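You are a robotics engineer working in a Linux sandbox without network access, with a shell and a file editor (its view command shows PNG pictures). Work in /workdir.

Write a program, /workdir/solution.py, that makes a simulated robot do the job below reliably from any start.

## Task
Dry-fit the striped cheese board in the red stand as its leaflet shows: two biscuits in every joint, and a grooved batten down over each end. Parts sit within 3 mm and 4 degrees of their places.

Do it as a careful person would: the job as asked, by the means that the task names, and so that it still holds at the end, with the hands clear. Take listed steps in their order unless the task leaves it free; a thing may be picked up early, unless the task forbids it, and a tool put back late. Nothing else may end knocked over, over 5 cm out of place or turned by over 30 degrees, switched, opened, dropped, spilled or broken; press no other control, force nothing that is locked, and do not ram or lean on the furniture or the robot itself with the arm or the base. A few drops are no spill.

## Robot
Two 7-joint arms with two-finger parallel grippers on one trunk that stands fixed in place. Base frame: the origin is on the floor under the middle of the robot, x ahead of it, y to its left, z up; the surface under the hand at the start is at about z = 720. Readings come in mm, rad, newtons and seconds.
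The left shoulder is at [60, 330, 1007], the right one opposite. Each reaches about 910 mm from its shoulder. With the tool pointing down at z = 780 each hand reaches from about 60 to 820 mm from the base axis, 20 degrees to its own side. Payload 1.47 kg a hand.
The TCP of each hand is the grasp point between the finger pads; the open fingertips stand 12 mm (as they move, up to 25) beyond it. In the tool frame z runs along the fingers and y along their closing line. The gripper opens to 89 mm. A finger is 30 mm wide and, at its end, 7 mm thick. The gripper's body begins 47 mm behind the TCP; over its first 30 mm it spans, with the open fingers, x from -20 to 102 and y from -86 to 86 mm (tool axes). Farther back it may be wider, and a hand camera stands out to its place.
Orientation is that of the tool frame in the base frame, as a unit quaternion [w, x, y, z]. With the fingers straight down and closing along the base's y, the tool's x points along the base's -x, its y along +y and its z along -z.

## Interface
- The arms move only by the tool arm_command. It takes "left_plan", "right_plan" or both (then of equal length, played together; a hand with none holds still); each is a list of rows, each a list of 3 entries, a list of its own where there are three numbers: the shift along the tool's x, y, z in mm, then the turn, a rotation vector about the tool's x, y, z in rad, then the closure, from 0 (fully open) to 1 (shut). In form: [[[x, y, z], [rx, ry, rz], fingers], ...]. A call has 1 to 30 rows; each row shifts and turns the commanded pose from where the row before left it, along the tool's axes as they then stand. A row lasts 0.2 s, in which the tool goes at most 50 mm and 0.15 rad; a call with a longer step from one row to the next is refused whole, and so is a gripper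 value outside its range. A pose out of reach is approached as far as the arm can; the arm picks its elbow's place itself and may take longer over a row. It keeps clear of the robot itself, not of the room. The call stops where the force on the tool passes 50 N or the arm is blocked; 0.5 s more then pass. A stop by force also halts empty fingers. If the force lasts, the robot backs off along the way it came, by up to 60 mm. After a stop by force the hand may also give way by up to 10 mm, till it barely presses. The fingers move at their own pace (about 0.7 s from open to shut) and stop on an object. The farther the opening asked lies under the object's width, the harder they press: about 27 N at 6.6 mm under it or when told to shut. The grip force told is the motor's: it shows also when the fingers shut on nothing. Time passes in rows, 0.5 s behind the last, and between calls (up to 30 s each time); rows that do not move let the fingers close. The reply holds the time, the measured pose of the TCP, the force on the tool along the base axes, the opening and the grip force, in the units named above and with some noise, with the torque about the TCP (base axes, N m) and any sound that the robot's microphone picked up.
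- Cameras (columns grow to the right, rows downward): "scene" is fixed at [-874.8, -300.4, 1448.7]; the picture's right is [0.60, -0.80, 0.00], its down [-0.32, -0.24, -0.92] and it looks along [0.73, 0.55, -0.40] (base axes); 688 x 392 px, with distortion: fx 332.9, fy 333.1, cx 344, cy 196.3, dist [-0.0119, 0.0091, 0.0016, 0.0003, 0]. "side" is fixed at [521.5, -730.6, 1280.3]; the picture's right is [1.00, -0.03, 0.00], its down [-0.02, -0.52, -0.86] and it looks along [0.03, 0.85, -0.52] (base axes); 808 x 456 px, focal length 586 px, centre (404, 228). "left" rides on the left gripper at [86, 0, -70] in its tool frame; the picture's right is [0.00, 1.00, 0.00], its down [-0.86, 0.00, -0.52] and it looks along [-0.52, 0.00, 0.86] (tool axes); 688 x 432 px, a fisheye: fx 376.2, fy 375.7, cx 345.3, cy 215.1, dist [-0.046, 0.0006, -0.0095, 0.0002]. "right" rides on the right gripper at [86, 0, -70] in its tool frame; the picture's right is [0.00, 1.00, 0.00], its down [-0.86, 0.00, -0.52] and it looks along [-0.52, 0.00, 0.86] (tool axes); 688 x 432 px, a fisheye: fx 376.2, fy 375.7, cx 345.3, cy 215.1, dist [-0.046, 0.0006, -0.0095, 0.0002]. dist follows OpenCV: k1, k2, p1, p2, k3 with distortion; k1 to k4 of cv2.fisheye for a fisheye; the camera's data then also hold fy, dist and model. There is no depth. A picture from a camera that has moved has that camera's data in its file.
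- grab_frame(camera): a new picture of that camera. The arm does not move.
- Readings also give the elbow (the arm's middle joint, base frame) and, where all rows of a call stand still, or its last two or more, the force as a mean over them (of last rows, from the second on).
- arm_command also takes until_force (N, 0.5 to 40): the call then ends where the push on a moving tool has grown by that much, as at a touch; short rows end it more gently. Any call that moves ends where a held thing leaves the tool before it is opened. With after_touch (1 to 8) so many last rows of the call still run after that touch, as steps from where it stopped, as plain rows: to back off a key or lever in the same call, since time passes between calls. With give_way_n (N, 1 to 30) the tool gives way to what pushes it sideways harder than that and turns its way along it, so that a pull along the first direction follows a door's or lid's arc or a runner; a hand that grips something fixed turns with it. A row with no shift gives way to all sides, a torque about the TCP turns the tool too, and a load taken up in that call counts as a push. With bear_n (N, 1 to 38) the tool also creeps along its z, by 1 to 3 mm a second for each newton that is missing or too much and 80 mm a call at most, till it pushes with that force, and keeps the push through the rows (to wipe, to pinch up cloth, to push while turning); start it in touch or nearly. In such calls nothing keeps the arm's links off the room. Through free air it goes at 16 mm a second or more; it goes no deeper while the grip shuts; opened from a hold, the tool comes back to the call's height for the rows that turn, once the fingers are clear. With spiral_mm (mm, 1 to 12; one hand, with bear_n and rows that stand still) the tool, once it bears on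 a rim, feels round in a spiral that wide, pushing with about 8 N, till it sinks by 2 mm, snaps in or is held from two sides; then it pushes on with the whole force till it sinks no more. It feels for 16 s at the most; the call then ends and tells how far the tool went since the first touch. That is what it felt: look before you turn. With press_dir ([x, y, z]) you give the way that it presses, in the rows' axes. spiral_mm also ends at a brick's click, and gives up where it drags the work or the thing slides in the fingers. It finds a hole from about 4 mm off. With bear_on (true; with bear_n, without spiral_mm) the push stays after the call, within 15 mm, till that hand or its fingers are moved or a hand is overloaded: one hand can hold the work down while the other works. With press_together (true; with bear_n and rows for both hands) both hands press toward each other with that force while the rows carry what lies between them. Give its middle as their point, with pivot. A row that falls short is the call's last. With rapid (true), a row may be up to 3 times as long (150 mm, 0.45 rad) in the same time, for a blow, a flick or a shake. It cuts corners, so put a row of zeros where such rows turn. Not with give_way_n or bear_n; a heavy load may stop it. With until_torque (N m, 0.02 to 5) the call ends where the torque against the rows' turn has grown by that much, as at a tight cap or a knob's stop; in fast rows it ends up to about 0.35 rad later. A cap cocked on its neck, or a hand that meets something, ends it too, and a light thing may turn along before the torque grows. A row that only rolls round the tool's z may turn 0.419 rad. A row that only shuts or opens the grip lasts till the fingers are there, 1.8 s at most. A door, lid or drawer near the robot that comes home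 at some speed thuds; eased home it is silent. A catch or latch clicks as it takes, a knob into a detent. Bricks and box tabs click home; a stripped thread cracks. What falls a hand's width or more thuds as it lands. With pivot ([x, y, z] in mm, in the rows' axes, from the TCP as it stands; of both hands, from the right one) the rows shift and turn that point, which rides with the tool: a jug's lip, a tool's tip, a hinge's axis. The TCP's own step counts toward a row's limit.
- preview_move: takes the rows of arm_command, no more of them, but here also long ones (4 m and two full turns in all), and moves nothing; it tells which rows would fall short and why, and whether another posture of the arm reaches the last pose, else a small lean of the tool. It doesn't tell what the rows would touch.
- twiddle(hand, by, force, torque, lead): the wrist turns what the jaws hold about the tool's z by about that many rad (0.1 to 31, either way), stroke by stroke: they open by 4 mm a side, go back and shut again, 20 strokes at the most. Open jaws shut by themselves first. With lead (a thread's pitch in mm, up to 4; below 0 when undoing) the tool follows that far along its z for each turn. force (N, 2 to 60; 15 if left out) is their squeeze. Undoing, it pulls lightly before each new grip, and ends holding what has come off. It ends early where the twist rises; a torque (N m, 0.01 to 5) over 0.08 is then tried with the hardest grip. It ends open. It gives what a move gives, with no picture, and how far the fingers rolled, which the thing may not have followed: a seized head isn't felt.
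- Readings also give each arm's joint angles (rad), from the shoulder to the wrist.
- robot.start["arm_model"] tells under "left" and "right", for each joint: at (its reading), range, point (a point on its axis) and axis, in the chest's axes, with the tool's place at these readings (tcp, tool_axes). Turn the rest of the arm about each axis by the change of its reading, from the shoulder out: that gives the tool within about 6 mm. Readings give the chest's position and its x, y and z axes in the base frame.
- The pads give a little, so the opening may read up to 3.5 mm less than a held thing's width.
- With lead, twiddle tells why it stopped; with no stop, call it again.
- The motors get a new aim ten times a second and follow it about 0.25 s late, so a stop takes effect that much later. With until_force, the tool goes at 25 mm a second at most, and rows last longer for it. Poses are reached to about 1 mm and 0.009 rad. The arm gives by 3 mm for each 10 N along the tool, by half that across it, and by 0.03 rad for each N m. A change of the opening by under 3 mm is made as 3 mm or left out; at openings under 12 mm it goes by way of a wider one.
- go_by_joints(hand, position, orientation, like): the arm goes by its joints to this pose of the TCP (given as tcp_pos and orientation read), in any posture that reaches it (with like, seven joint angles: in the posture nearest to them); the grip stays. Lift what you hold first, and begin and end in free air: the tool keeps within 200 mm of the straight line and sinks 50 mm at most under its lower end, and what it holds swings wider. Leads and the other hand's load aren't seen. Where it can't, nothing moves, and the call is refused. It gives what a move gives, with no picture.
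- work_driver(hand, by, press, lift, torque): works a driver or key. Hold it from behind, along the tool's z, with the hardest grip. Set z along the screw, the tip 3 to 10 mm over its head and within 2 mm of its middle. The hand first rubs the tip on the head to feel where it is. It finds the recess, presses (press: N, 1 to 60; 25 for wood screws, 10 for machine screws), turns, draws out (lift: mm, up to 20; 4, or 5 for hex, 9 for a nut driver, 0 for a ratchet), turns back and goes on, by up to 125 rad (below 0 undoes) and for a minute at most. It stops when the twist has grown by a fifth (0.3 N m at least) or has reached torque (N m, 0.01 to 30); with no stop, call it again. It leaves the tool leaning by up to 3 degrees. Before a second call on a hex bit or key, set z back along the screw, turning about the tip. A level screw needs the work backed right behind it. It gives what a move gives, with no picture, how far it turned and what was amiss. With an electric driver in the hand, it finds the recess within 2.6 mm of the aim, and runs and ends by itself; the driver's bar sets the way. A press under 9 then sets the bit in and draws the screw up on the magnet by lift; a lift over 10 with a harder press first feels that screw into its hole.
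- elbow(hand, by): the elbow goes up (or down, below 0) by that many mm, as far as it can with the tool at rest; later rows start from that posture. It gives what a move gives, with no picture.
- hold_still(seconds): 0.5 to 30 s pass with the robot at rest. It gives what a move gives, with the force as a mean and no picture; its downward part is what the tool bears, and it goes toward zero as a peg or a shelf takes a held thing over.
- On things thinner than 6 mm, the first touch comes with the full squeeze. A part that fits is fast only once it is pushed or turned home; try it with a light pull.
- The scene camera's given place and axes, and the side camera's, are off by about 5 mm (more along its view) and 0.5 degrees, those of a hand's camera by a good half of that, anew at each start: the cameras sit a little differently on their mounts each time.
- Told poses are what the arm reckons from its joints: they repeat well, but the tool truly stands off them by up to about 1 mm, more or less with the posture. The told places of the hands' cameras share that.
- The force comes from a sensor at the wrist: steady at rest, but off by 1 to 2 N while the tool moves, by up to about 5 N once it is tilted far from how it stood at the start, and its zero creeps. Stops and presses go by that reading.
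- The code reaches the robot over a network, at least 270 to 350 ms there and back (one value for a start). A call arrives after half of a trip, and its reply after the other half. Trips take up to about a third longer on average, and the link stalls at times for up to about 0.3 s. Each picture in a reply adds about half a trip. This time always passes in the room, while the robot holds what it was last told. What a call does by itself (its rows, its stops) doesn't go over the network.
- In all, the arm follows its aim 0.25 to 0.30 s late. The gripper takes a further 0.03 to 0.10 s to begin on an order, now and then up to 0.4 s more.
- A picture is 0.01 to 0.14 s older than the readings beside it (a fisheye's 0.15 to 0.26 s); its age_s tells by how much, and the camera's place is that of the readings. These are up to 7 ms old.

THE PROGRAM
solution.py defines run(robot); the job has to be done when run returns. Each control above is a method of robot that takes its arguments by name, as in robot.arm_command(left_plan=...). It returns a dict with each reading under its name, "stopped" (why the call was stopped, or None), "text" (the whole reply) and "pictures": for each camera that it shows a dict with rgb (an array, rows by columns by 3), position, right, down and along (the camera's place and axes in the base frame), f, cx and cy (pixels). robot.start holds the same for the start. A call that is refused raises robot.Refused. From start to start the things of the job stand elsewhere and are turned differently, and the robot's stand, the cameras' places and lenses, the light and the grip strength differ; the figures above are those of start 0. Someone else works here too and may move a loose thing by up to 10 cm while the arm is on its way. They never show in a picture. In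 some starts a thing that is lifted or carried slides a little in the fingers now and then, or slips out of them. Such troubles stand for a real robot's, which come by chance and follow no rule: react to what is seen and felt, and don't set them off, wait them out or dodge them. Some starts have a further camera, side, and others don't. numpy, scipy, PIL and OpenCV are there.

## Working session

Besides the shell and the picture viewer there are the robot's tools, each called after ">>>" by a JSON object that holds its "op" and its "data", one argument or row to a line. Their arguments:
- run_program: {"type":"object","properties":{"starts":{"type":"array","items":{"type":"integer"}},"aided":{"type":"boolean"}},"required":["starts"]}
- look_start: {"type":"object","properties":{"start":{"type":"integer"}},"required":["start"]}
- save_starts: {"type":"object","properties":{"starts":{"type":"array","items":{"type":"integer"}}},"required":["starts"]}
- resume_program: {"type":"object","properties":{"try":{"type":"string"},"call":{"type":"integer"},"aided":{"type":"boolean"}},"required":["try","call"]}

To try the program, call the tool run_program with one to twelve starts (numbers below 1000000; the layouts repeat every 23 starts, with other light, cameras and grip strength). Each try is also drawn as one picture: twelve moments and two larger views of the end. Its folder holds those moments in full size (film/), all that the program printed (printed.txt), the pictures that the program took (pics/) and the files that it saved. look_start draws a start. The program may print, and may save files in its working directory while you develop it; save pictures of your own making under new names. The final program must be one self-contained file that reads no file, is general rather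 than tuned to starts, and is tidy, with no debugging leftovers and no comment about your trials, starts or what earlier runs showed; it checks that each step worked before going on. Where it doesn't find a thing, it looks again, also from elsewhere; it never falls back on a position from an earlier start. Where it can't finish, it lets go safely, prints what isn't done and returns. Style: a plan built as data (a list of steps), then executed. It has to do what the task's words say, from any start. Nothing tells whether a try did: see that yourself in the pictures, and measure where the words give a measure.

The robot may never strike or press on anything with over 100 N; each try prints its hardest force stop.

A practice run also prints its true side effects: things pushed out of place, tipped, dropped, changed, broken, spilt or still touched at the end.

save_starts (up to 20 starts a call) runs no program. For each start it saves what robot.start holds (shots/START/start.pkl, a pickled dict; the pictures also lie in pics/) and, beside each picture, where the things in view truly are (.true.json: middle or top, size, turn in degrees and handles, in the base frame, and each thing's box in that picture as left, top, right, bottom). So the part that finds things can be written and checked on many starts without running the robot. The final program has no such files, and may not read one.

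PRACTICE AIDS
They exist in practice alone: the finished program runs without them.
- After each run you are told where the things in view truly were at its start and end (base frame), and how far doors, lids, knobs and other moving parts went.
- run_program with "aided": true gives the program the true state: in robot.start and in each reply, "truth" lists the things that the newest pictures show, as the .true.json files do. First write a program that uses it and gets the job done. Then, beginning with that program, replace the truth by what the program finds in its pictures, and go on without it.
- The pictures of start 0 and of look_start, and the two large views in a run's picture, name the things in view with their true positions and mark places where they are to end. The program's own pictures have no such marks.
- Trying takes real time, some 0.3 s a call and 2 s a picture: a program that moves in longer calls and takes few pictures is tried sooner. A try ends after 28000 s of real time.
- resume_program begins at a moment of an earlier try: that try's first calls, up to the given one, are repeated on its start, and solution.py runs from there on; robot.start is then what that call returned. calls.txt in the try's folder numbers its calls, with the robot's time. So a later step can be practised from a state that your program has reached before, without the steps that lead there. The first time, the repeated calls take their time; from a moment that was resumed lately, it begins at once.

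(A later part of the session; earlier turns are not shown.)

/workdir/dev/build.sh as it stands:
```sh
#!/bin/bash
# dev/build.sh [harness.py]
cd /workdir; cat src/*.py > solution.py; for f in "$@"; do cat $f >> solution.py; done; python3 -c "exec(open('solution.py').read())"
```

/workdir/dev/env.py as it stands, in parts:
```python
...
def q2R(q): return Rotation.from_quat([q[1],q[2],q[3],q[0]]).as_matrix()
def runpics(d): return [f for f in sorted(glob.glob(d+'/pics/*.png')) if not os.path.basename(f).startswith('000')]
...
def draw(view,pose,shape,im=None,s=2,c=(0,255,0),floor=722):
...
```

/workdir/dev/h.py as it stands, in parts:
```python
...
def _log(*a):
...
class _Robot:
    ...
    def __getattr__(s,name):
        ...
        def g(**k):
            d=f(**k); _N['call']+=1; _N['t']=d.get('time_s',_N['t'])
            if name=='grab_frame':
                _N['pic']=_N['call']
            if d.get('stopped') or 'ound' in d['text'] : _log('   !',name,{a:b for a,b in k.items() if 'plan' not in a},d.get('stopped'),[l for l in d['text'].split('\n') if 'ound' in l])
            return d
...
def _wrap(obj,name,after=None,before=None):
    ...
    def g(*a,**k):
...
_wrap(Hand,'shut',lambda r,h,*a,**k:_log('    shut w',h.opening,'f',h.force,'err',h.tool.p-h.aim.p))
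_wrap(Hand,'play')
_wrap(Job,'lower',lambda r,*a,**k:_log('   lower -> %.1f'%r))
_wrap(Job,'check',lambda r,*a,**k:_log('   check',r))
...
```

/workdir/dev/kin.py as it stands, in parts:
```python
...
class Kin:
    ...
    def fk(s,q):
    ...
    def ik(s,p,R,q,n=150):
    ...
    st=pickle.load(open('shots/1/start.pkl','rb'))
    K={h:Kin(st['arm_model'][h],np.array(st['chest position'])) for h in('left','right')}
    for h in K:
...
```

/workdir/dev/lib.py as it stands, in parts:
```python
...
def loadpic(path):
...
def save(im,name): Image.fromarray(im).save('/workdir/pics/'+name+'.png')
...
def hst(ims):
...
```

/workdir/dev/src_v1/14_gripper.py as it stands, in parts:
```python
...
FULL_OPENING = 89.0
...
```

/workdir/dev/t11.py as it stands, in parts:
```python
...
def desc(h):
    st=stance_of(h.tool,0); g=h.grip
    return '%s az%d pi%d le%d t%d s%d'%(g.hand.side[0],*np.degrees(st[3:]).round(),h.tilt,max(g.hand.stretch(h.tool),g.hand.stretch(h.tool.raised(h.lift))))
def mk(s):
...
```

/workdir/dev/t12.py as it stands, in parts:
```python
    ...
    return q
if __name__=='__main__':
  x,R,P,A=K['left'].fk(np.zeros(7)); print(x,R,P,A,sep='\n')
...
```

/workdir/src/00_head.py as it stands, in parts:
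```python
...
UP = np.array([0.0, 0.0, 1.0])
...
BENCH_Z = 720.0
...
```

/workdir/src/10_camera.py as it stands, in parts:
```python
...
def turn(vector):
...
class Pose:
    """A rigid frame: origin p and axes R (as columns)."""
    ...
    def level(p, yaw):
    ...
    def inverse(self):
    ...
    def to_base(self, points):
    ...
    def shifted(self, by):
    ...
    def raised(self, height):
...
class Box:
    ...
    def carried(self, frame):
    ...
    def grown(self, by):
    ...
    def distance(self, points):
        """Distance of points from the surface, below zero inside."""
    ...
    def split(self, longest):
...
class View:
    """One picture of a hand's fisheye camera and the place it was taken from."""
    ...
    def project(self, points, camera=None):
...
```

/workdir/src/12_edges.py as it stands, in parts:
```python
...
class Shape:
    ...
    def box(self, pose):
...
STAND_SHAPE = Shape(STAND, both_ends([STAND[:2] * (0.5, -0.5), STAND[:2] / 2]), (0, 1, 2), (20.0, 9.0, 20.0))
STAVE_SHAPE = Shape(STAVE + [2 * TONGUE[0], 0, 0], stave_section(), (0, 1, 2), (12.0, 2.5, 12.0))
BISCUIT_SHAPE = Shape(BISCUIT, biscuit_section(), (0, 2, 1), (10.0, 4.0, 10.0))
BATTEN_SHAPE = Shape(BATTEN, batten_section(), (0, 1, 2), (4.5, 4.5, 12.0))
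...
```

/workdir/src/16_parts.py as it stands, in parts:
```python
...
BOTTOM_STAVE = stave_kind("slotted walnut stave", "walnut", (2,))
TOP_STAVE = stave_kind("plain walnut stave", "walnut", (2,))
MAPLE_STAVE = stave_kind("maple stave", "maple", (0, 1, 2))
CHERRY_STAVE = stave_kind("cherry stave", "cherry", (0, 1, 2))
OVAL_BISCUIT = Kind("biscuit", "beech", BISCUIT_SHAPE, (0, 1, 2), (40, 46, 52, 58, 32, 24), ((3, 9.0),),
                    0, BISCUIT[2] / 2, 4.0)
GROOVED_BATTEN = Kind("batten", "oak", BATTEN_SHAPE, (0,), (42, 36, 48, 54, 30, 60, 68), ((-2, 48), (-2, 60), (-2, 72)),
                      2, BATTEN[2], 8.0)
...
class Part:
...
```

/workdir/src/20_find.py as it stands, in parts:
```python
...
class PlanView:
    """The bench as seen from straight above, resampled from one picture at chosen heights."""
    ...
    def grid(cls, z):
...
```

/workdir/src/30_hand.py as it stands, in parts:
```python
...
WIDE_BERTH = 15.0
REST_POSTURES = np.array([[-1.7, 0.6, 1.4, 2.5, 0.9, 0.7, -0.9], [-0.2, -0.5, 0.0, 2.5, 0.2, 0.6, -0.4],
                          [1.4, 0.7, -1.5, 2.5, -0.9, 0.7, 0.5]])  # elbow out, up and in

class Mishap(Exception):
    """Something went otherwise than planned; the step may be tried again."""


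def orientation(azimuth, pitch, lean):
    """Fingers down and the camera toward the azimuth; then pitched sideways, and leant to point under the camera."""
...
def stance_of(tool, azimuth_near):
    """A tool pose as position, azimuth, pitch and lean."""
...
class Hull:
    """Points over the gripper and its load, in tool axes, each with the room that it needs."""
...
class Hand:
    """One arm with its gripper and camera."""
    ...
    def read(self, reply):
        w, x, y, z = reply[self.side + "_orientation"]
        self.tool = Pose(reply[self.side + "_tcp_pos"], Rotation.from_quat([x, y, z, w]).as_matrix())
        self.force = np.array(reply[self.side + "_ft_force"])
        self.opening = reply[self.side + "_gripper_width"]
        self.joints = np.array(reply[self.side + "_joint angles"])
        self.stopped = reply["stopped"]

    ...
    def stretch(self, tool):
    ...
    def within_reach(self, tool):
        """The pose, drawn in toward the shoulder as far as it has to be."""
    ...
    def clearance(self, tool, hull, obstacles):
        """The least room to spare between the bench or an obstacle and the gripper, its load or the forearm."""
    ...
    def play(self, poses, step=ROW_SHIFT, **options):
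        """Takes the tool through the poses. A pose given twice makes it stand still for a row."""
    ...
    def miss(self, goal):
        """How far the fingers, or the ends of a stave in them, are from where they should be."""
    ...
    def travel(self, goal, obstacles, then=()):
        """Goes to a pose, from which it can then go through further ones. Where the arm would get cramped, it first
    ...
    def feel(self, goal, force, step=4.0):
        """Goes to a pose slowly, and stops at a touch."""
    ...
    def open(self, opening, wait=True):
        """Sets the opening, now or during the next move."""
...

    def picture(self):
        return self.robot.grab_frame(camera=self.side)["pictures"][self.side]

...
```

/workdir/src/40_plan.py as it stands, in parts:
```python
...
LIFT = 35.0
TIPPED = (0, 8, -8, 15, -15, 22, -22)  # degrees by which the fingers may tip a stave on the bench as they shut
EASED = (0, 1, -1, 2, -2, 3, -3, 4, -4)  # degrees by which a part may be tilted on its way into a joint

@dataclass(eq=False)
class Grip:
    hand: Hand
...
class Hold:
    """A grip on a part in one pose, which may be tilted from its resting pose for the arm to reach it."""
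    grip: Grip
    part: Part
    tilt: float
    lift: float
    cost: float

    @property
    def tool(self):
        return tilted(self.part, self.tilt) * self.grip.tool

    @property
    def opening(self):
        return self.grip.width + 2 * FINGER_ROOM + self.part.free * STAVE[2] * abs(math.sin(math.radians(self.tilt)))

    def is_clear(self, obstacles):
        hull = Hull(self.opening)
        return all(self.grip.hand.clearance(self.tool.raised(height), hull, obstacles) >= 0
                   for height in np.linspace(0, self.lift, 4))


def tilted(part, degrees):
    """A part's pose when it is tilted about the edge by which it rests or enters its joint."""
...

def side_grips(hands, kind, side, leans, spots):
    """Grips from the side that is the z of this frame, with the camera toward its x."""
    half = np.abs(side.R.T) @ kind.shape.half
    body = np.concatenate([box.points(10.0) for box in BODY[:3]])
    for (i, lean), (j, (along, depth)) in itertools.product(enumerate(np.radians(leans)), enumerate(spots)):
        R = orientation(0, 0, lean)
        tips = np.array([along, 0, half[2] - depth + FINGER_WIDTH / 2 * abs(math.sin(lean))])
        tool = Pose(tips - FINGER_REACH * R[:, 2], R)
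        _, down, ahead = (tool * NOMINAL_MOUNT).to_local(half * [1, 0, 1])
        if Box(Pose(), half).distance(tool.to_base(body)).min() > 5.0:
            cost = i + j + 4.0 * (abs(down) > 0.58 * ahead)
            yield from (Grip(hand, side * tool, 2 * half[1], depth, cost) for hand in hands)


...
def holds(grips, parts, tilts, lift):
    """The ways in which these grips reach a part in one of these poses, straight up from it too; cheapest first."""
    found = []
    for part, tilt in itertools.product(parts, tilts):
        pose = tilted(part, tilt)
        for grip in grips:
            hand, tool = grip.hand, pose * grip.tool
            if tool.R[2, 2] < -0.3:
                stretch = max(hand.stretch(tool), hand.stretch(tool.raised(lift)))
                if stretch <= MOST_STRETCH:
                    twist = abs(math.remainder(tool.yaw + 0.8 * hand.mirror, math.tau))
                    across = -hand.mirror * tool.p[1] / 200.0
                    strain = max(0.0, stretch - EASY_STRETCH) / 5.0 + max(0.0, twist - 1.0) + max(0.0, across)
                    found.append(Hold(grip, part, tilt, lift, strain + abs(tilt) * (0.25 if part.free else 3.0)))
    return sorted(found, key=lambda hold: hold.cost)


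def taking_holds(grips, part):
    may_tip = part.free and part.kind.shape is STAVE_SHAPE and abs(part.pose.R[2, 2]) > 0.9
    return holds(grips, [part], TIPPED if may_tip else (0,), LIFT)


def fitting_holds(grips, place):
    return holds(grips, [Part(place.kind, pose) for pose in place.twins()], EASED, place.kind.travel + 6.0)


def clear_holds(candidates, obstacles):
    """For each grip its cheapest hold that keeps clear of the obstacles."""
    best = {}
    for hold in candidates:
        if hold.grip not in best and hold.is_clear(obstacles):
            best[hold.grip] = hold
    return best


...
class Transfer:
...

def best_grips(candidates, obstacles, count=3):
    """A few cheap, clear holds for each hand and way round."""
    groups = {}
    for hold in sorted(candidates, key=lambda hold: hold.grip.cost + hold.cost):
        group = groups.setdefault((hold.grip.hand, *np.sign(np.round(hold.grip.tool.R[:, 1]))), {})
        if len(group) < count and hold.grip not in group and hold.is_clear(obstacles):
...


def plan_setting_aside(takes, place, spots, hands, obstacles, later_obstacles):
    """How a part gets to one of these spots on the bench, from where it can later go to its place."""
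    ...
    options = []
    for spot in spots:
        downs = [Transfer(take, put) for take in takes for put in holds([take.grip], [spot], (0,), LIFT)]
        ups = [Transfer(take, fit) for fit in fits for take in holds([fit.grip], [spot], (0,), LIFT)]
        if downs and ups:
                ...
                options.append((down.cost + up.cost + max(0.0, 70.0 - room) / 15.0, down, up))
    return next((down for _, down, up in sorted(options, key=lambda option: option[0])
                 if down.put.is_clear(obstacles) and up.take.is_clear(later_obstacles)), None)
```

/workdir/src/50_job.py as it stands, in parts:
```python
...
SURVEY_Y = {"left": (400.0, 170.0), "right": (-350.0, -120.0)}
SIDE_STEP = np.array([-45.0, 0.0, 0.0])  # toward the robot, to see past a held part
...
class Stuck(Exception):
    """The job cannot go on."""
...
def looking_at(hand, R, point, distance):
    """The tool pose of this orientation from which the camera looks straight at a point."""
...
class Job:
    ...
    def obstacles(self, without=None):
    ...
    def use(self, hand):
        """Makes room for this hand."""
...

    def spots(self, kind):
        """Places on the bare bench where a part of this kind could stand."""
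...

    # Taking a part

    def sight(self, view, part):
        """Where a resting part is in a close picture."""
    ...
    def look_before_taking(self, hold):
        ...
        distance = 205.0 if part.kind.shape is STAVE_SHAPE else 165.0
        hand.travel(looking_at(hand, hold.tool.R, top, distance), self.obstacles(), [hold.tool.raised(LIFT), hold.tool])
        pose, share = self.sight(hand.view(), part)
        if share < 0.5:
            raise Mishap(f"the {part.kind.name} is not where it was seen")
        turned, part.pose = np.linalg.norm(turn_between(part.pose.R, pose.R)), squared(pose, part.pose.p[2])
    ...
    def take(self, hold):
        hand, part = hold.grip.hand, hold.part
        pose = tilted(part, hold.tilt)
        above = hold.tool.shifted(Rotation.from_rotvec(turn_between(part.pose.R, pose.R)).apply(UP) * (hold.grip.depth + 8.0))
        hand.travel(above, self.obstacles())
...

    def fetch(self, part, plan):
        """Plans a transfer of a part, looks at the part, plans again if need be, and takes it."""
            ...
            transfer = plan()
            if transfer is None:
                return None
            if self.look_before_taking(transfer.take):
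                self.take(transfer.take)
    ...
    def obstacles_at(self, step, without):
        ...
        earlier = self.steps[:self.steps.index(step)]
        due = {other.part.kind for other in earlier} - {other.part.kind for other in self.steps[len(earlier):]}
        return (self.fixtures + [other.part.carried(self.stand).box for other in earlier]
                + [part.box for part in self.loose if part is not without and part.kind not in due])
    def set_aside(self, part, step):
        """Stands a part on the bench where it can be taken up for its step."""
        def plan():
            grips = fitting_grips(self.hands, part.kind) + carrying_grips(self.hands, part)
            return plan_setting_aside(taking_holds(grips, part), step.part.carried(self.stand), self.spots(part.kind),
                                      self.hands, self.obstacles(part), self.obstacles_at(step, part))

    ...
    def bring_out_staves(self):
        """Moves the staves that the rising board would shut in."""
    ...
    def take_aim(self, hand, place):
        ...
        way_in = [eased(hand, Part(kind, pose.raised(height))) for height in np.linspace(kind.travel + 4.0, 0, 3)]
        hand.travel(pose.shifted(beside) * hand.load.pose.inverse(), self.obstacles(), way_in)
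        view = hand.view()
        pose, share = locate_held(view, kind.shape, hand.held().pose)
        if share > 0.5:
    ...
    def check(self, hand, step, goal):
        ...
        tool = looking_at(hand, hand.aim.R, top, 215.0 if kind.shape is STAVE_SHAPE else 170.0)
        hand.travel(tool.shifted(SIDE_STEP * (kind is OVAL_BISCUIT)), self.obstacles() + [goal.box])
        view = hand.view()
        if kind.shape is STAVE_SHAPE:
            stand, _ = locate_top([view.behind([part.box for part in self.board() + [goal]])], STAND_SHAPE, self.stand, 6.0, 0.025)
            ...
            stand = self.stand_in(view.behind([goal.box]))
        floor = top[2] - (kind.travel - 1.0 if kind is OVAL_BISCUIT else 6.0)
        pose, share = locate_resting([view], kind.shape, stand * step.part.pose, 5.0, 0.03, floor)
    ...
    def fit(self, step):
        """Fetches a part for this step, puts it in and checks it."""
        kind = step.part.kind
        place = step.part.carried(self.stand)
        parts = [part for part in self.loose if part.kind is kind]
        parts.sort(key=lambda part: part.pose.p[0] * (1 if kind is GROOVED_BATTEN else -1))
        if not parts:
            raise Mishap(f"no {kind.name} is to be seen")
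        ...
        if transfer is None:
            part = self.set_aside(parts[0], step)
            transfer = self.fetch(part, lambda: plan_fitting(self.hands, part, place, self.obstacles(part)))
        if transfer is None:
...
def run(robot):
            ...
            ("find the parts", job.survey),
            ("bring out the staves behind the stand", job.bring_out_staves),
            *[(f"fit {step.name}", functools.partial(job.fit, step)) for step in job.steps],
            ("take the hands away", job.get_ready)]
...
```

```bash
cd /workdir && cat > dev/mklay.py <<'EOF'
exec(open('/workdir/dev/env.py').read())
# layouts from the truth files
for s in (2,4,6,7,8,9,12,16,21,22):
    seen=[]
    for f in sorted(glob.glob(f'/workdir/shots/{s}/pics/*.true.json')):
        ts=json.load(open(f))['things']
        if len(ts)>len(seen): seen=ts
    st=[t for t in seen if 'stave' in t['name']]; bt=[t for t in seen if 'batten' in t['name']]
    print(s,len(st),len(bt),[t['name'][8:11] for t in st],[k for k in st[0]])
    y0=bt[0]['centre'][1]+310
    parts=[]
    for t,k in zip(st,(BOTTOM_STAVE,MAPLE_STAVE,CHERRY_STAVE,MAPLE_STAVE,TOP_STAVE)):
        yaw=np.radians([v for kk,v in t.items() if 'turn' in kk or 'yaw' in kk][0]); p=Pose.level(t['centre'],yaw); parts.append((k.name,p.p,p.R,True))
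    for x in(549,593,637,681):
        for y in(196,284): p=Pose.level([x,y0-y,737.3],np.pi/2); parts.append(('biscuit',p.p,p.R,False))
    for x in(730,800): p=Pose.level([x,y0-310,811],np.pi/2); parts.append(('batten',p.p,p.R,False))
    G=PlanView.grid(0.); bare=(G[...,0]>487)&(G[...,0]<830)&(G[...,1]<y0+400)&(G[...,1]>y0-140)
    stand=Pose.level([725,y0,730],np.pi/2)
    pickle.dump(dict(stand=(stand.p,stand.R),rack=(np.array([615,y0-240,725.5]),np.eye(3)),parts=parts,bare=bare),open(f'/workdir/dev/lay{s}.pkl','wb'))
EOF
python3 dev/mklay.py
cat > dev/fake.py <<'EOF'
# kinematic stand-in robot: tests planning and motion without pictures
__name__='x'
exec(open('/workdir/dev/t11.py').read())
from kin import Kin
class Fake:
    class Refused(Exception): pass
    def __init__(s,n):
        s.start=pickle.load(open(f'/workdir/shots/{n}/start.pkl','rb')); st=s.start
        s.K={h:Kin(st['arm_model'][h],np.array(st['chest position'])) for h in('left','right')}
        s.q={h:np.array(st[h+'_joint angles']) for h in s.K}; s.w={h:88.8 for h in s.K}; s.width={h:0 for h in s.K}
        s.aim={h:Pose(*s.K[h].fk(s.q[h])[:2]) for h in s.K}; s.t=0; s.events=[]; s.step=''
        s.start=dict(st,**s.reply())
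    def reply(s):
        d={'stopped':None}
        for h in s.K:
            p,R=s.K[h].fk(s.q[h])[:2]; x,y,z,w=Rotation.from_matrix(R).as_quat()
            d.update({h+'_tcp_pos':p,h+'_orientation':[w,x,y,z],h+'_ft_force':[0,0,0],h+'_gripper_width':s.w[h],h+'_joint angles':s.q[h]})
        return d
    def arm_command(s,**k):
        for h in s.K:
            worst=0
            for sh,rv,c in k.get(h+'_plan',[]):
                assert np.linalg.norm(sh)<=50 and np.linalg.norm(rv)<=.15
                s.t+=.2; s.w[h]=max((1-c)*89,s.width[h])
                for _ in range(2):
                    s.aim[h]=s.aim[h]*Pose(np.array(sh)/2,turn(np.array(rv)/2)) if _==0 else end
                    if _==0: end=(s.aim[h]*Pose(np.array(sh)/2,turn(np.array(rv)/2)).inverse())*Pose(sh,turn(rv))
                    s.q[h],e=s.K[h].ik(s.aim[h].p,s.aim[h].R,s.q[h],25)
                worst=max(worst,e)
            if worst>3: s.events.append(f'SHORT {h[0]} {worst:.0f} [{s.step}] {s.q[h].round(1)}')
        s.t+=.9
        return s.reply()
    def go_by_joints(s,hand,position,orientation,like):
        R=q2R(orientation); s.q[hand],e=s.K[hand].ik(np.array(position),R,like); s.aim[hand]=Pose(position,R); s.t+=4
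        s.events.append(f'J{hand[0]}{[i for i,p in enumerate(REST_POSTURES) if np.allclose(p,like)][0]}')
        return s.reply()
class DV:
    def behind(s,b): return s
Hand.view=lambda s,*a:DV()
def locate(views,shape,guess,*a,**k): return guess,1.0
Job.sight=lambda s,view,part:(part.pose,1.0)
_shut=Hand.shut
def shut(h,part,width): h.robot.width[h.side]=width; _shut(h,part,width); h.robot.width[h.side]=width
Hand.shut=shut
_open=Hand.open
def opn(h,*a,**k): h.robot.width[h.side]=0; _open(h,*a,**k)
Hand.open=opn
def survey(j):
    for hand in j.hands:
        j.use(hand); hand.open(FULL_OPENING)
        for y in SURVEY_Y[hand.side]: hand.travel(Pose([580,y,1020],orientation(0,0,math.radians(42))),j.obstacles())
    m=mk(LAY); j.stand,j.rack,j.fixtures,j.loose,j.bare=m.stand,m.rack,m.fixtures,m.loose,m.bare
    for p in j.loose:
        if p.kind is GROOVED_BATTEN: p.pose=Pose.level([round(p.pose.p[0],-1),round(p.pose.p[1],-1),811],np.pi/2)
Job.survey=survey
_fit=Job.fit
def fit(j,step): j.hands[0].robot.step=step.name; return _fit(j,step)
Job.fit=fit
_aside=Job.set_aside
def aside(j,part,step): j.hands[0].robot.events.append('P'+part.kind.name[:3]); return _aside(j,part,step)
Job.set_aside=aside
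if os.environ.get('PATCH'): exec(os.environ['PATCH'])
for LAY in map(int,sys.argv[1:]):
    r=Fake(LAY); t=time.time(); run(r); print(LAY,'t %d cpu %d'%(r.t,time.time()-t),' '.join(r.events),flush=True)
EOF
python3 - <<'EOF'
import re
f='/workdir/src/30_hand.py'; s=open(f).read()
i,j=s.index('REST_POSTURES ='),s.index('\n\nclass Mishap')
s=s[:i]+'''REST_POSTURES = np.array([[-0.22, -0.49, -0.02, 2.53, 0.21, 0.59, -0.39], [0.54, -0.65, -0.72, 2.5, -0.53, 0.66, 0.16],
                          [-1.01, -0.62, 0.66, 2.47, 0.81, 0.79, -0.82]])  # elbow up, out and in
'''+s[j:]
open(f,'w').write(s)
EOF
(python3 dev/fake.py 0 1 2 3 4 5 > /tmp/a.txt 2>&1 &  python3 dev/fake.py 21 6 7 8 9 10 > /tmp/b.txt 2>&1; wait); cat /tmp/a.txt /tmp/b.txt | cut -c1-700
```

```text
2 5 2 ['wal', 'map', 'che', 'map', 'wal'] ['name', 'centre', 'size', 'yaw', 'tilt', 'foot_top_z', 'box']
4 5 2 ['wal', 'map', 'che', 'map', 'wal'] ['name', 'centre', 'size', 'yaw', 'tilt', 'foot_top_z', 'box']
6 5 2 ['wal', 'map', 'che', 'map', 'wal'] ['name', 'centre', 'size', 'yaw', 'tilt', 'foot_top_z', 'box']
7 5 2 ['wal', 'map', 'che', 'map', 'wal'] ['name', 'centre', 'size', 'yaw', 'tilt', 'foot_top_z', 'box']
8 5 2 ['wal', 'map', 'che', 'map', 'wal'] ['name', 'centre', 'size', 'yaw', 'tilt', 'foot_top_z', 'box']
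9 5 2 ['wal', 'map', 'che', 'map', 'wal'] ['name', 'centre', 'size', 'yaw', 'tilt', 'foot_top_z', 'box']
12 5 2 ['wal', 'map', 'che', 'map', 'wal'] ['name', 'centre', 'size', 'yaw', 'tilt', 'foot_top_z', 'box']
16 5 2 ['wal', 'map', 'che', 'map', 'wal'] ['name', 'centre', 'size', 'yaw', 'tilt', 'foot_top_z', 'box']
21 5 2 ['wal', 'map', 'che', 'map', 'wal'] ['name', 'centre', 'size', 'yaw', 'tilt', 'foot_top_z', 'box']
22 5 2 ['wal', 'map', 'che', 'map', 'wal'] ['name', 'centre', 'size', 'yaw', 'tilt', 'foot_top_z', 'box']
0 t 467 cpu 5 Jr0 Jl0 Jr0 Pbat
1 t 445 cpu 4 Jr0 Jl0 Pbat Jl0
2 t 461 cpu 4 Jr0 Jl0 Pbat Jr0
Not done: fit stave 3, the cherry stave: the left hand has no clear way
3 t 207 cpu 2 Jr0 Jr0 Jr0 Jr0 Jr0
4 t 461 cpu 4 Jr0 Jr0 Jr0 Pbat
5 t 456 cpu 4 Jr0 Jl0 Pbat
Not done: bring out the staves behind the stand: no hand can move the cherry stave
21 t 23 cpu 1 Pche
6 t 463 cpu 5 Jr0 Jl0 Pbat
7 t 466 cpu 4 Jr0 Pbat Jr0 Jl0
Not done: fit stave 1, the slotted walnut stave: the left hand has no clear way
8 t 42 cpu 0 Jr0
9 t 454 cpu 4 Jr0 Pbat Jl0
10 t 499 cpu 6 Jr0 Pche Jr0 Jr0 Jl0 Pbat Jr0
```

```bash
cd /workdir && PATCH='
_w=Hand.way
def w(h,start,az,goal,obs):
    try: return _w(h,start,az,goal,obs)
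    except Mishap:
        hull=Hull(h.opening,h.load)
        for e in (start,goal): print(stance_of(e,0),h.opening,h.stretch(e),[round(h.clearance(e,hull,[o]),1) for o in obs])
        import traceback; print([f.name for f in traceback.extract_stack()][-6:])
        raise
Hand.way=w
_p=plan_setting_aside
def plan_setting_aside(takes,place,spots,hands,obs,later):
    spots=list(spots); print(len(takes),[desc(t) for t in best_grips(takes,obs)],len(spots),len(best_grips(fitting_holds(fitting_grips(hands, place.kind), place), later)))
    return _p(takes,place,spots,hands,obs,later)
' python3 dev/fake.py 3 8 21 | cut -c1-700
```

```text
[780.75  26.72 831.02  -1.63   0.38   0.87] 42.736624176141 611.9613910056964 [15.0, 15.0, 15.0, 15.0, 15.0, 15.0, 15.0, 15.0, 15.0, 15.0, 15.0, 15.0, 15.0, 15.0, 15.0, 15.0, 15.0, 15.0, 15.0]
[783.79  -7.83 787.57  -1.63   0.38   0.87] 42.736624176141 626.9492889155312 [np.float64(13.5), 15.0, 15.0, 15.0, 15.0, 15.0, 15.0, 15.0, 15.0, 15.0, 15.0, 15.0, 15.0, 15.0, 15.0, 15.0, np.float64(-1.2), 15.0, 15.0]
['fit', 'fit', 'fetch', 'take', 'travel', 'w']
Not done: fit stave 3, the cherry stave: the left hand has no clear way
3 t 207 cpu 3 Jr0 Jr0 Jr0 Jr0 Jr0
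[654.94 267.21 798.54   0.05   0.     0.66] 18.0 392.53132183887163 [15.0, 15.0, 15.0, 15.0, 15.0, 15.0, 15.0, 15.0, 15.0, 15.0, 15.0, 15.0, 15.0, 15.0, 15.0, 15.0, 15.0, 15.0]
[680.    15.07 797.56  -1.57   0.     0.66] 18.0 566.5292958179722 [np.float64(13.0), 15.0, 15.0, 15.0, 15.0, np.float64(-1.0), 15.0, 15.0, 15.0, 15.0, 15.0, 15.0, 15.0, 15.0, 15.0, 15.0, 15.0, 15.0]
['run', 'fit', 'fit', 'take_aim', 'travel', 'w']
Not done: fit stave 1, the slotted walnut stave: the left hand has no clear way
8 t 42 cpu 1 Jr0
171 ['r az62 pi0 le44 t0 s628', 'r az62 pi-8 le38 t-8 s620', 'r az62 pi-8 le50 t-8 s605', 'l az62 pi-22 le12 t-22 s641'] 312 12
Not done: bring out the staves behind the stand: no hand can move the cherry stave
21 t 23 cpu 1 Pche
```

```bash
cd /workdir && python3 - <<'EOF'
def sub(f,a,b):
    f='/workdir/'+f; s=open(f).read(); assert a in s,(f,a); open(f,'w').write(s.replace(a,b))
def cut(f,a,b,new):
    f='/workdir/'+f; s=open(f).read(); i=s.index(a); j=s.index(b,i); open(f,'w').write(s[:i]+new+s[j:])
f='src/40_plan.py'
cut(f,'    @property\n    def tool(self):','    @property\n    def opening','''    def tool(self, height=0.0):
        return (tilted(self.part, self.tilt) * self.grip.tool).shifted(way_up(self.part, self.tilt) * height)

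''')
sub(f,'self.tool.raised(height)','self.tool(height)')
sub(f,'''def side_grips(''','''def way_up(part, degrees):
    """The direction in which a part is lifted: one that the fingers have tipped on the bench goes the way it leans."""
    return turn(part.pose.R[:, 0] * math.radians(degrees)) @ UP if part.free else UP


def side_grips(''')
sub(f,'''        pose = tilted(part, tilt)
        for grip in grips:''','''        pose, rise = tilted(part, tilt), way_up(part, tilt) * lift
        for grip in grips:''')
sub(f,'hand.stretch(tool.raised(lift))','hand.stretch(tool.shifted(rise))')
cut(f,'def taking_holds','def fitting_holds','''def taking_holds(grips, part):
    on_edge = part.kind.slack_axis == 0 and abs(part.pose.R[2, 2]) > 0.9
    return holds(grips, [part], (TIPPED if part.free else EASED) if on_edge else (0,), LIFT)


''')
cut(f,'def clear_holds','@dataclass\nclass Transfer','')
cut(f,'    for spot in spots:\n','    return next((down','''    for spot, room in spots:
        downs = [Transfer(take, put) for take in takes for put in holds([take.grip], [spot], (0,), LIFT)]
        ups = [Transfer(take, fit) for fit in fits for take in holds([fit.grip], [spot], (0,), LIFT)]
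        if downs and ups:
            down, up = min(downs, key=lambda t: t.cost), min(ups, key=lambda t: t.cost)
            options.append((down.cost + up.cost + max(0.0, 60.0 - room) / 8.0, down, up))
''')
sub(f,'''def best_grips(''','''def free_spots(bare, obstacles, kind):
    """Places on the bare bench where a part could stand, each with the room round it."""
    grid = PlanView.grid(BENCH_Z)
    free = bare & ~np.any([box.distance(grid + UP * (box.pose.p[2] - BENCH_Z)) < 0 for box in obstacles], axis=0)
    room = distance_transform_edt(free) * PlanView.PITCH
    outline = kind.shape.box(Pose()).points(20.0)
    nudges = np.array(list(itertools.product(range(0, 40, 10), range(0, 50, 10))))
    for yaw, *corner in itertools.product(np.radians(range(0, 360, 30)), range(500, 680, 40), range(-300, 450, 50)):
        points = (corner + nudges)[:, None] + Pose.level(np.zeros(3), yaw).to_base(outline)[:, :2]
        rooms = map_coordinates(room, ((points - PlanView.place(0, 0)) / PlanView.PITCH).T, order=0).min(0)
        if rooms.max() > 16.0:
            middle = [*(corner + nudges[rooms.argmax()]), BENCH_Z + kind.shape.half[2]]
            yield Part(kind, Pose.level(middle, yaw), free=True), rooms.max()


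def best_grips(''')
f='src/50_job.py'
cut(f,'    def spots(self, kind):','    # Taking a part','')
sub(f,'''        hand.travel(looking_at(hand, hold.tool.R, top, distance), self.obstacles(), [hold.tool.raised(LIFT), hold.tool])
        pose, share = self.sight(hand.view(), part)
''','''        view = hand.look_from(looking_at(hand, hold.tool().R, top, distance), self.obstacles(), [hold.tool(LIFT), hold.tool()])
        pose, share = self.sight(view, part)
''')
cut(f,'''        pose = tilted(part, hold.tilt)
        above''','    def fetch(','''        above = hold.tool(hold.grip.depth + 8.0)
        hand.travel(above, self.obstacles())
        if hand.feel(hold.tool(), 5.0):
            hand.play([above])
            raise Mishap(f"the {hand.side} hand met something on its way down to the {part.kind.name}")
        hand.shut(Part(part.kind, tilted(part, hold.tilt)), hold.grip.width)
        self.loose.remove(part)
        hand.play([hand.aim.shifted(way_up(part, hold.tilt) * hold.lift)], 12.0)

''')
sub(f,'''            return plan_setting_aside(taking_holds(grips, part), step.part.carried(self.stand), self.spots(part.kind),
''','''            spots = free_spots(self.bare, self.obstacles(part), part.kind)
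            return plan_setting_aside(taking_holds(grips, part), step.part.carried(self.stand), spots,
''')
sub(f,'''        if transfer is None:
            raise Stuck(f"no hand can move the {part.kind.name}")
''','''        if transfer is None:
            return None
''')
sub(f,'''self.steps[len(earlier):]}
        return (self.fixtures + [other.part.carried(self.stand).box for other in earlier]''','''self.steps[len(earlier):]}
        return (self.fixtures + [other.part.carried(self.stand).box.grown([0, 6, 0]) for other in earlier]''')
sub(f,'''        hand.travel(pose.shifted(beside) * hand.load.pose.inverse(), self.obstacles(), way_in)
        view = hand.view()
''','''        view = hand.look_from(pose.shifted(beside) * hand.load.pose.inverse(), self.obstacles(), way_in)
''')
sub(f,'''        hand.travel(tool.shifted(SIDE_STEP * (kind is OVAL_BISCUIT)), self.obstacles() + [goal.box])
        view = hand.view()
''','''        view = hand.look_from(tool.shifted(SIDE_STEP * (kind is OVAL_BISCUIT)), self.obstacles() + [goal.box])
''')
sub(f,'''            part = self.set_aside(parts[0], step)
            transfer = self.fetch(''','''            part = self.set_aside(parts[0], step)
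            transfer = part and self.fetch(''')
sub(f,'''        kind = step.part.kind
        place = step.part.carried(self.stand)
''','''        kind = step.part.kind
        place = step.part.carried(self.stand)
        if kind.shape is STAVE_SHAPE:
            self.bring_out_staves()
''')
sub(f,'''            ("bring out the staves behind the stand", job.bring_out_staves),
''','')
sub('src/30_hand.py','''    def picture(self):''','''    def look_from(self, tool, obstacles, then=()):
        """A view from this tool pose, or from as far above it as there is room."""
        hull = Hull(self.opening, self.load)
        poses = (self.within_reach(tool.raised(height)) for height in range(0, 100, 8))
        self.travel(next((pose for pose in poses if self.clearance(pose, hull, obstacles) > 3.0), tool), obstacles, then)
        return self.view()

    def picture(self):''')
sub('dev/t11.py','st=stance_of(h.tool,0)','st=stance_of(h.tool(),0)')
sub('dev/t11.py','max(g.hand.stretch(h.tool),g.hand.stretch(h.tool.raised(h.lift)))','max(g.hand.stretch(h.tool()),g.hand.stretch(h.tool(h.lift)))')
sub('dev/fake.py','''def aside(j,part,step): j.hands[0].robot.events.append('P'+part.kind.name[:3]); return _aside(j,part,step)''','''def aside(j,part,step):
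    r=_aside(j,part,step); j.hands[0].robot.events.append('P'+part.kind.name[:3]+(str(r.pose.p[:2].round())+'%d'%np.degrees(r.pose.yaw) if r else '-none')); return r''')
EOF
cat > dev/all.sh <<'EOF'
cd /workdir; (python3 dev/fake.py 0 1 2 3 4 5 6 7 8 9 10 11 > /tmp/a.txt 2>&1 &  python3 dev/fake.py 12 13 14 15 16 17 18 19 20 21 22 > /tmp/b.txt 2>&1; wait); cat /tmp/a.txt /tmp/b.txt | cut -c1-500
EOF
bash dev/all.sh
```

```text
0 t 467 cpu 6 Jr0 Jl0 Jr0 Pbat[570.  -0.]-119
1 t 456 cpu 6 Jr0 Jl0 Jr0 Pbat[570.  -0.]-119 Jl0
2 t 471 cpu 6 Jr0 Jl0 Jr0 Pbat[570.  40.]60 Jl0 Jl0
3 t 479 cpu 7 Jr0 Jr0 Jr0 Jr0 Jr0 Jl0 Jr0 Pbat[570.  20.]-119
4 t 466 cpu 6 Jr0 Jr0 Jr0 Pbat[570.  40.]59 Jl0
5 t 456 cpu 5 Jl0 Jr0 Pbat[570.  -0.]-119
6 t 463 cpu 6 Jr0 Jl0 Pbat[570.  -0.]-119
7 t 466 cpu 5 Jr0 Jr0 Pbat[570.  40.]60 Jl0 Jl0
8 t 487 cpu 5 Jr0 Jr0 Jl0 Jl0 Jr0 Pbat[570. -50.]-119
9 t 454 cpu 5 Jr0 Pbat[570.  -0.]-119 Jl0
10 t 480 cpu 6 Jr0 Jr0 Pche[600. -30.]60 Jr0 Jl0 Pbat[570.  -0.]-119
11 t 413 cpu 4 Jr0 Pbat[570.  -0.]-119
12 t 466 cpu 6 Jr0 Jl0 Pbat[570.  -0.]-119
13 t 466 cpu 6 Jr0 Jr0 Jr0 Pbat[570.  -0.]-119
14 t 467 cpu 6 Jr0 Jl0 Pbat[570.  -0.]-119
15 t 481 cpu 7 Pche[530. 210.]90 Jr0 Jl0 Jr0 Pbat[570.  30.]60 Jl0
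16 t 481 cpu 6 Jl0 Jr0 Jl0 Jl0 Jr0 Pbat[570.  40.]59 Jl0
17 t 458 cpu 5 Jr0 Jr0 Pbat[570.  10.]-119
18 t 466 cpu 6 Jr0 Jl0 Jl0 Pbat[570.  -0.]-119
19 t 511 cpu 6 Jl0 Jr0 Jr0 Jl0 Jl0 Pbat[610. -80.]90 Pbat[640.   0.]29 Jl0
20 t 457 cpu 5 Jr0 Jr0 Pbat[570.  10.]-119
21 t 473 cpu 5 Pche[610.  30.]60 Jr0 Jr0 Pbat[570.  -0.]-119
22 t 467 cpu 5 Jl0 Jr0 Jl0 Jr0 Pbat[570.  -0.]-119
```

```bash
cd /workdir && cat > dev/fits.py <<'EOF'
# dev/fits.py RUN i j ... : overlays of logged fits ; importable helpers
exec(open('/workdir/dev/env.py').read())
SH={'stand':STAND_SHAPE,'stave':STAVE_SHAPE,'biscuit':BISCUIT_SHAPE,'batten':BATTEN_SHAPE}
def loadfits(run):
    d=glob.glob(f'/workdir/runs/{run}')[0]; F=pickle.load(open(d+'/fits.pkl','rb')); fs=runpics(d)
    calls=[int(l.split()[0]) for l in open(d+'/calls.txt') if 'grab_frame' in l]
    for f in F:
        f['file']=fs[calls.index(f['n'])] if f['n'] in calls else None
    return F
def fview(f):
    v=View(loadpic(f['file']),Pose(*f['cam'])); v.hidden=np.unpackbits(f['hidden']).reshape(v.hidden.shape).astype(np.float32); return v
def crop(im,v,p,s,w=600,h=700):
    u=v.project(p)*s; x=int(np.clip(u[0]-w/2,0,im.shape[1]-w)); y=int(np.clip(u[1]-h/2,0,max(0,im.shape[0]-h))); return im[y:y+h,x:x+w]
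def overlay(F,n,s=2,w=500,h=860):
    im=None
    for f in F:
        if f['n']==n:
            v=fview(f); im=draw(v,Pose(*f['pose']),SH[f['shape']],im,s=s,floor=f['floor']); p=f['pose'][0]
    im=crop(im,v,p,s,w,h).copy(); cv2.putText(im,str(n),(5,20),0,.7,(255,255,0),2); return im
if __name__=='__main__':
    F=loadfits(sys.argv[1]); s=int(os.environ.get('S',2))
    save(hst([overlay(F,int(n),s,int(os.environ.get('W',450)),int(os.environ.get('H',860))) for n in sys.argv[2:]]),'a')
EOF
S=3 H=1100 python3 dev/fits.py 011_start1 29 35 43 58
```

```text
(no output)
```

View /workdir/pics/a.png

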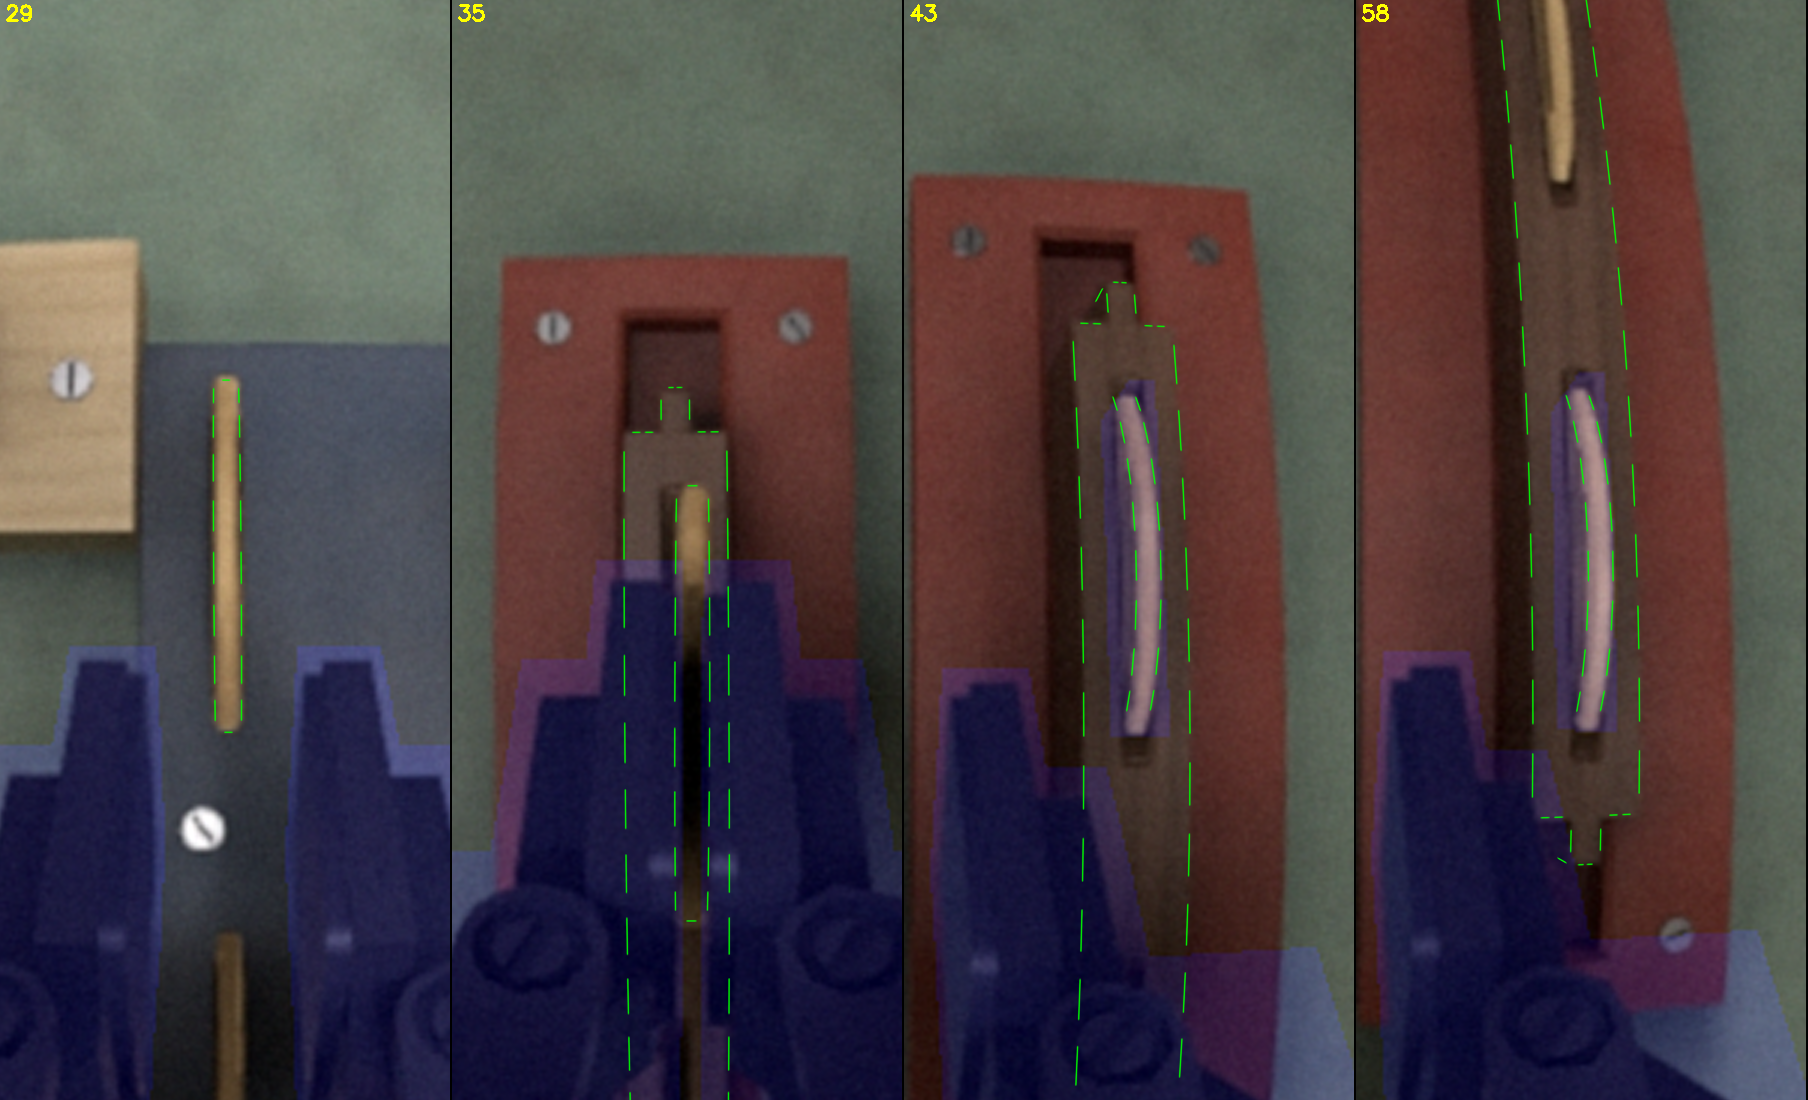

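```bash
cd /workdir && python3 - <<'EOF'
def sub(f,a,b):
    f='/workdir/'+f; s=open(f).read(); assert a in s,(f,a); open(f,'w').write(s.replace(a,b))
sub('src/50_job.py','(kind.travel - 1.0 if kind is OVAL_BISCUIT else 6.0)','(kind.travel + 1.0 if kind is OVAL_BISCUIT else 6.0)')
sub('src/50_job.py','''        if share < 0.5:
            raise Mishap(f"the {part.kind.name} is not where''','''        if share < 0.45:
            raise Mishap(f"the {part.kind.name} is not where''')
sub('dev/h.py',"d.get('stopped'),[l","str(d.get('stopped'))[:70],[l")
sub('dev/h.py',"_wrap(Hand,'play')","_wrap(Hand,'play')\n_wrap(Hand,'take_posture',lambda r,h,like:_log('    posture',h.side,h.joints,'miss %.1f'%h.miss(h.rest)))")
EOF
dev/build.sh dev/h.py
```

```text
(no output)
```

>>> {"op": "run_program", "data": {
  "starts": [21,1]
}}

```text
start 21: the program ran to its end; ended at 103 s after 49 calls; force stops 0; side effects: cheese biscuit7 is still touched; picture: runs/012_start21/film.png
truly, at the start (base frame, mm): tongued walnut stave middle [599.0, 275.0, 737.0], turned -30.0 degrees; tongued maple stave middle [736.0, 398.0, 737.0], turned -4.0 degrees; tongued cherry stave middle [814.0, 10.0, 737.0], turned 62.0 degrees; tongued maple stave middle [600.0, 104.0, 737.0], turned -130.0 degrees; tongued walnut stave middle [685.0, 357.0, 737.0], turned 0.0 degrees; oval beech biscuit middle [549.0, -146.0, 737.0], turned -90.0 degrees; oval beech biscuit middle [593.0, -146.0, 737.0], turned -90.0 degrees; oval beech biscuit middle [637.0, -146.0, 737.0], turned -90.0 degrees; oval beech biscuit middle [681.0, -146.0, 737.0], turned -90.0 degrees; oval beech biscuit middle [549.0, -234.0, 737.0], turned -90.0 degrees; oval beech biscuit middle [593.0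, -234.0, 737.0], turned -90.0 degrees; oval beech biscuit middle [637.0, -234.0, 737.0], turned -90.0 degrees; oval beech biscuit middle [681.0, -234.0, 737.0], turned -90.0 degrees; grooved oak batten middle [730.0, -260.0, 811.0], turned -90.0 degrees; grooved oak batten middle [800.0, -260.0, 811.0], turned -90.0 degrees; cheese board leaflet middle [982.0, 150.0, 853.0], turned -90.0 degrees
truly, at the end (base frame, mm): tongued walnut stave middle [725.0, 48.0, 745.0], turned -90.0 degrees; tongued maple stave middle [736.0, 398.0, 737.0], turned -4.0 degrees; tongued cherry stave middle [600.0, 10.0, 737.0], turned 60.0 degrees; tongued maple stave middle [600.0, 104.0, 737.0], turned -130.0 degrees; tongued walnut stave middle [685.0, 357.0, 737.0], turned 0.0 degrees; oval beech biscuit middle [549.0, -146.0, 737.0], turned -90.0 degrees; oval beech biscuit middle [593.0, -146.0, 737.0], turned -90.0 degrees; oval beech biscuit middle [637.0, -146.0, 737.0], turned -90.0 degrees; oval beech biscuit middle [681.0, -146.0, 737.0], turned -90.0 degrees; oval beech biscuit middle [549.0, -234.0, 737.0], turned -90.0 degrees; oval beech biscuit middle [593.0, -234.0, 737.0], turned -90.0 degrees; oval beech biscuit middle [637.0, -234.0, 737.0], turned -90.0 degrees; oval beech biscuit middle [727.0, 99.0, 817.0], turned 89.0 degrees; grooved oak batten middle [730.0, -260.0, 811.0], turned -90.0 degrees; grooved oak batten middle [800.0, -260.0, 811.0], turned -90.0 degrees; cheese board leaflet middle [982.0, 150.0, 853.0], turned -90.0 degrees
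truly, parts that move: brown mailer left inner wall turns from 90 (shut) to 0 (open) degrees: 0 at the start, 0 to 0 on the way, 0 at the end; brown mailer front wall turns from 90 (shut) to 0 (open) degrees: 0 at the start, 0 to 0 on the way, 0 at the end
The right arm keeps its posture: it found no way there; nothing moved
Not done: fit left biscuit of joint 1: the board is not to be seen clearly
calls 48 t 102.5

start 1: the program ran to its end; ended at 547 s after 282 calls; force stops 0; side effects: cheese batten0 is still touched; picture: runs/012_start1/film.png
truly, at the start (base frame, mm): tongued walnut stave middle [799.0, 2.0, 737.0], turned 96.0 degrees; tongued maple stave middle [618.0, 210.0, 737.0], turned 177.0 degrees; tongued cherry stave middle [594.0, -41.0, 737.0], turned -108.0 degrees; tongued maple stave middle [505.0, -53.0, 737.0], turned -95.0 degrees; tongued walnut stave middle [764.0, 288.0, 737.0], turned 12.0 degrees; oval beech biscuit middle [549.0, -246.0, 737.0], turned -90.0 degrees; oval beech biscuit middle [593.0, -246.0, 737.0], turned -90.0 degrees; oval beech biscuit middle [637.0, -246.0, 737.0], turned -90.0 degrees; oval beech biscuit middle [681.0, -246.0, 737.0], turned -90.0 degrees; oval beech biscuit middle [549.0, -334.0, 737.0], turned -90.0 degrees; oval beech biscuit middle [593.0, -334.0, 737.0], turned -90.0 degrees; oval beech biscuit middle [637.0, -334.0, 737.0], turned -90.0 degrees; oval beech biscuit middle [681.0, -334.0, 737.0], turned -90.0 degrees; grooved oak batten middle [730.0, -360.0, 811.0], turned -90.0 degrees; grooved oak batten middle [800.0, -360.0, 811.0], turned -90.0 degrees; brown mailer left inner wall middle [625.0, -654.0, 721.0], turned to 0.0 degrees (shut 90.0, open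 0.0)
truly, at the end (base frame, mm): tongued walnut stave middle [725.0, -51.0, 745.0], turned 90.0 degrees; tongued maple stave middle [726.0, -51.0, 779.0], turned 90.0 degrees; tongued cherry stave middle [726.0, -50.0, 813.0], turned -90.0 degrees; tongued maple stave middle [726.0, -49.0, 847.0], turned -90.0 degrees; tongued walnut stave middle [726.0, -45.0, 881.0], turned -90.0 degrees; grooved oak batten middle [729.0, -166.0, 826.0], turned -90.0 degrees; grooved oak batten middle [800.0, -360.0, 811.0], turned -90.0 degrees; cheese board leaflet middle [959.0, 21.0, 853.0], turned -85.0 degrees; mailer leaflet middle [982.0, -510.0, 853.0], turned -90.0 degrees
truly, parts that move: brown mailer left inner wall turns from 90 (shut) to 0 (open) degrees: 0 at the start, 0 to 0 on the way, 0 at the end
The left arm keeps its posture: it found no way there; nothing moved
The left arm keeps its posture: it found no way there; nothing moved
Not done: fit right batten: the batten does not go in
calls 280 t 546.8
```

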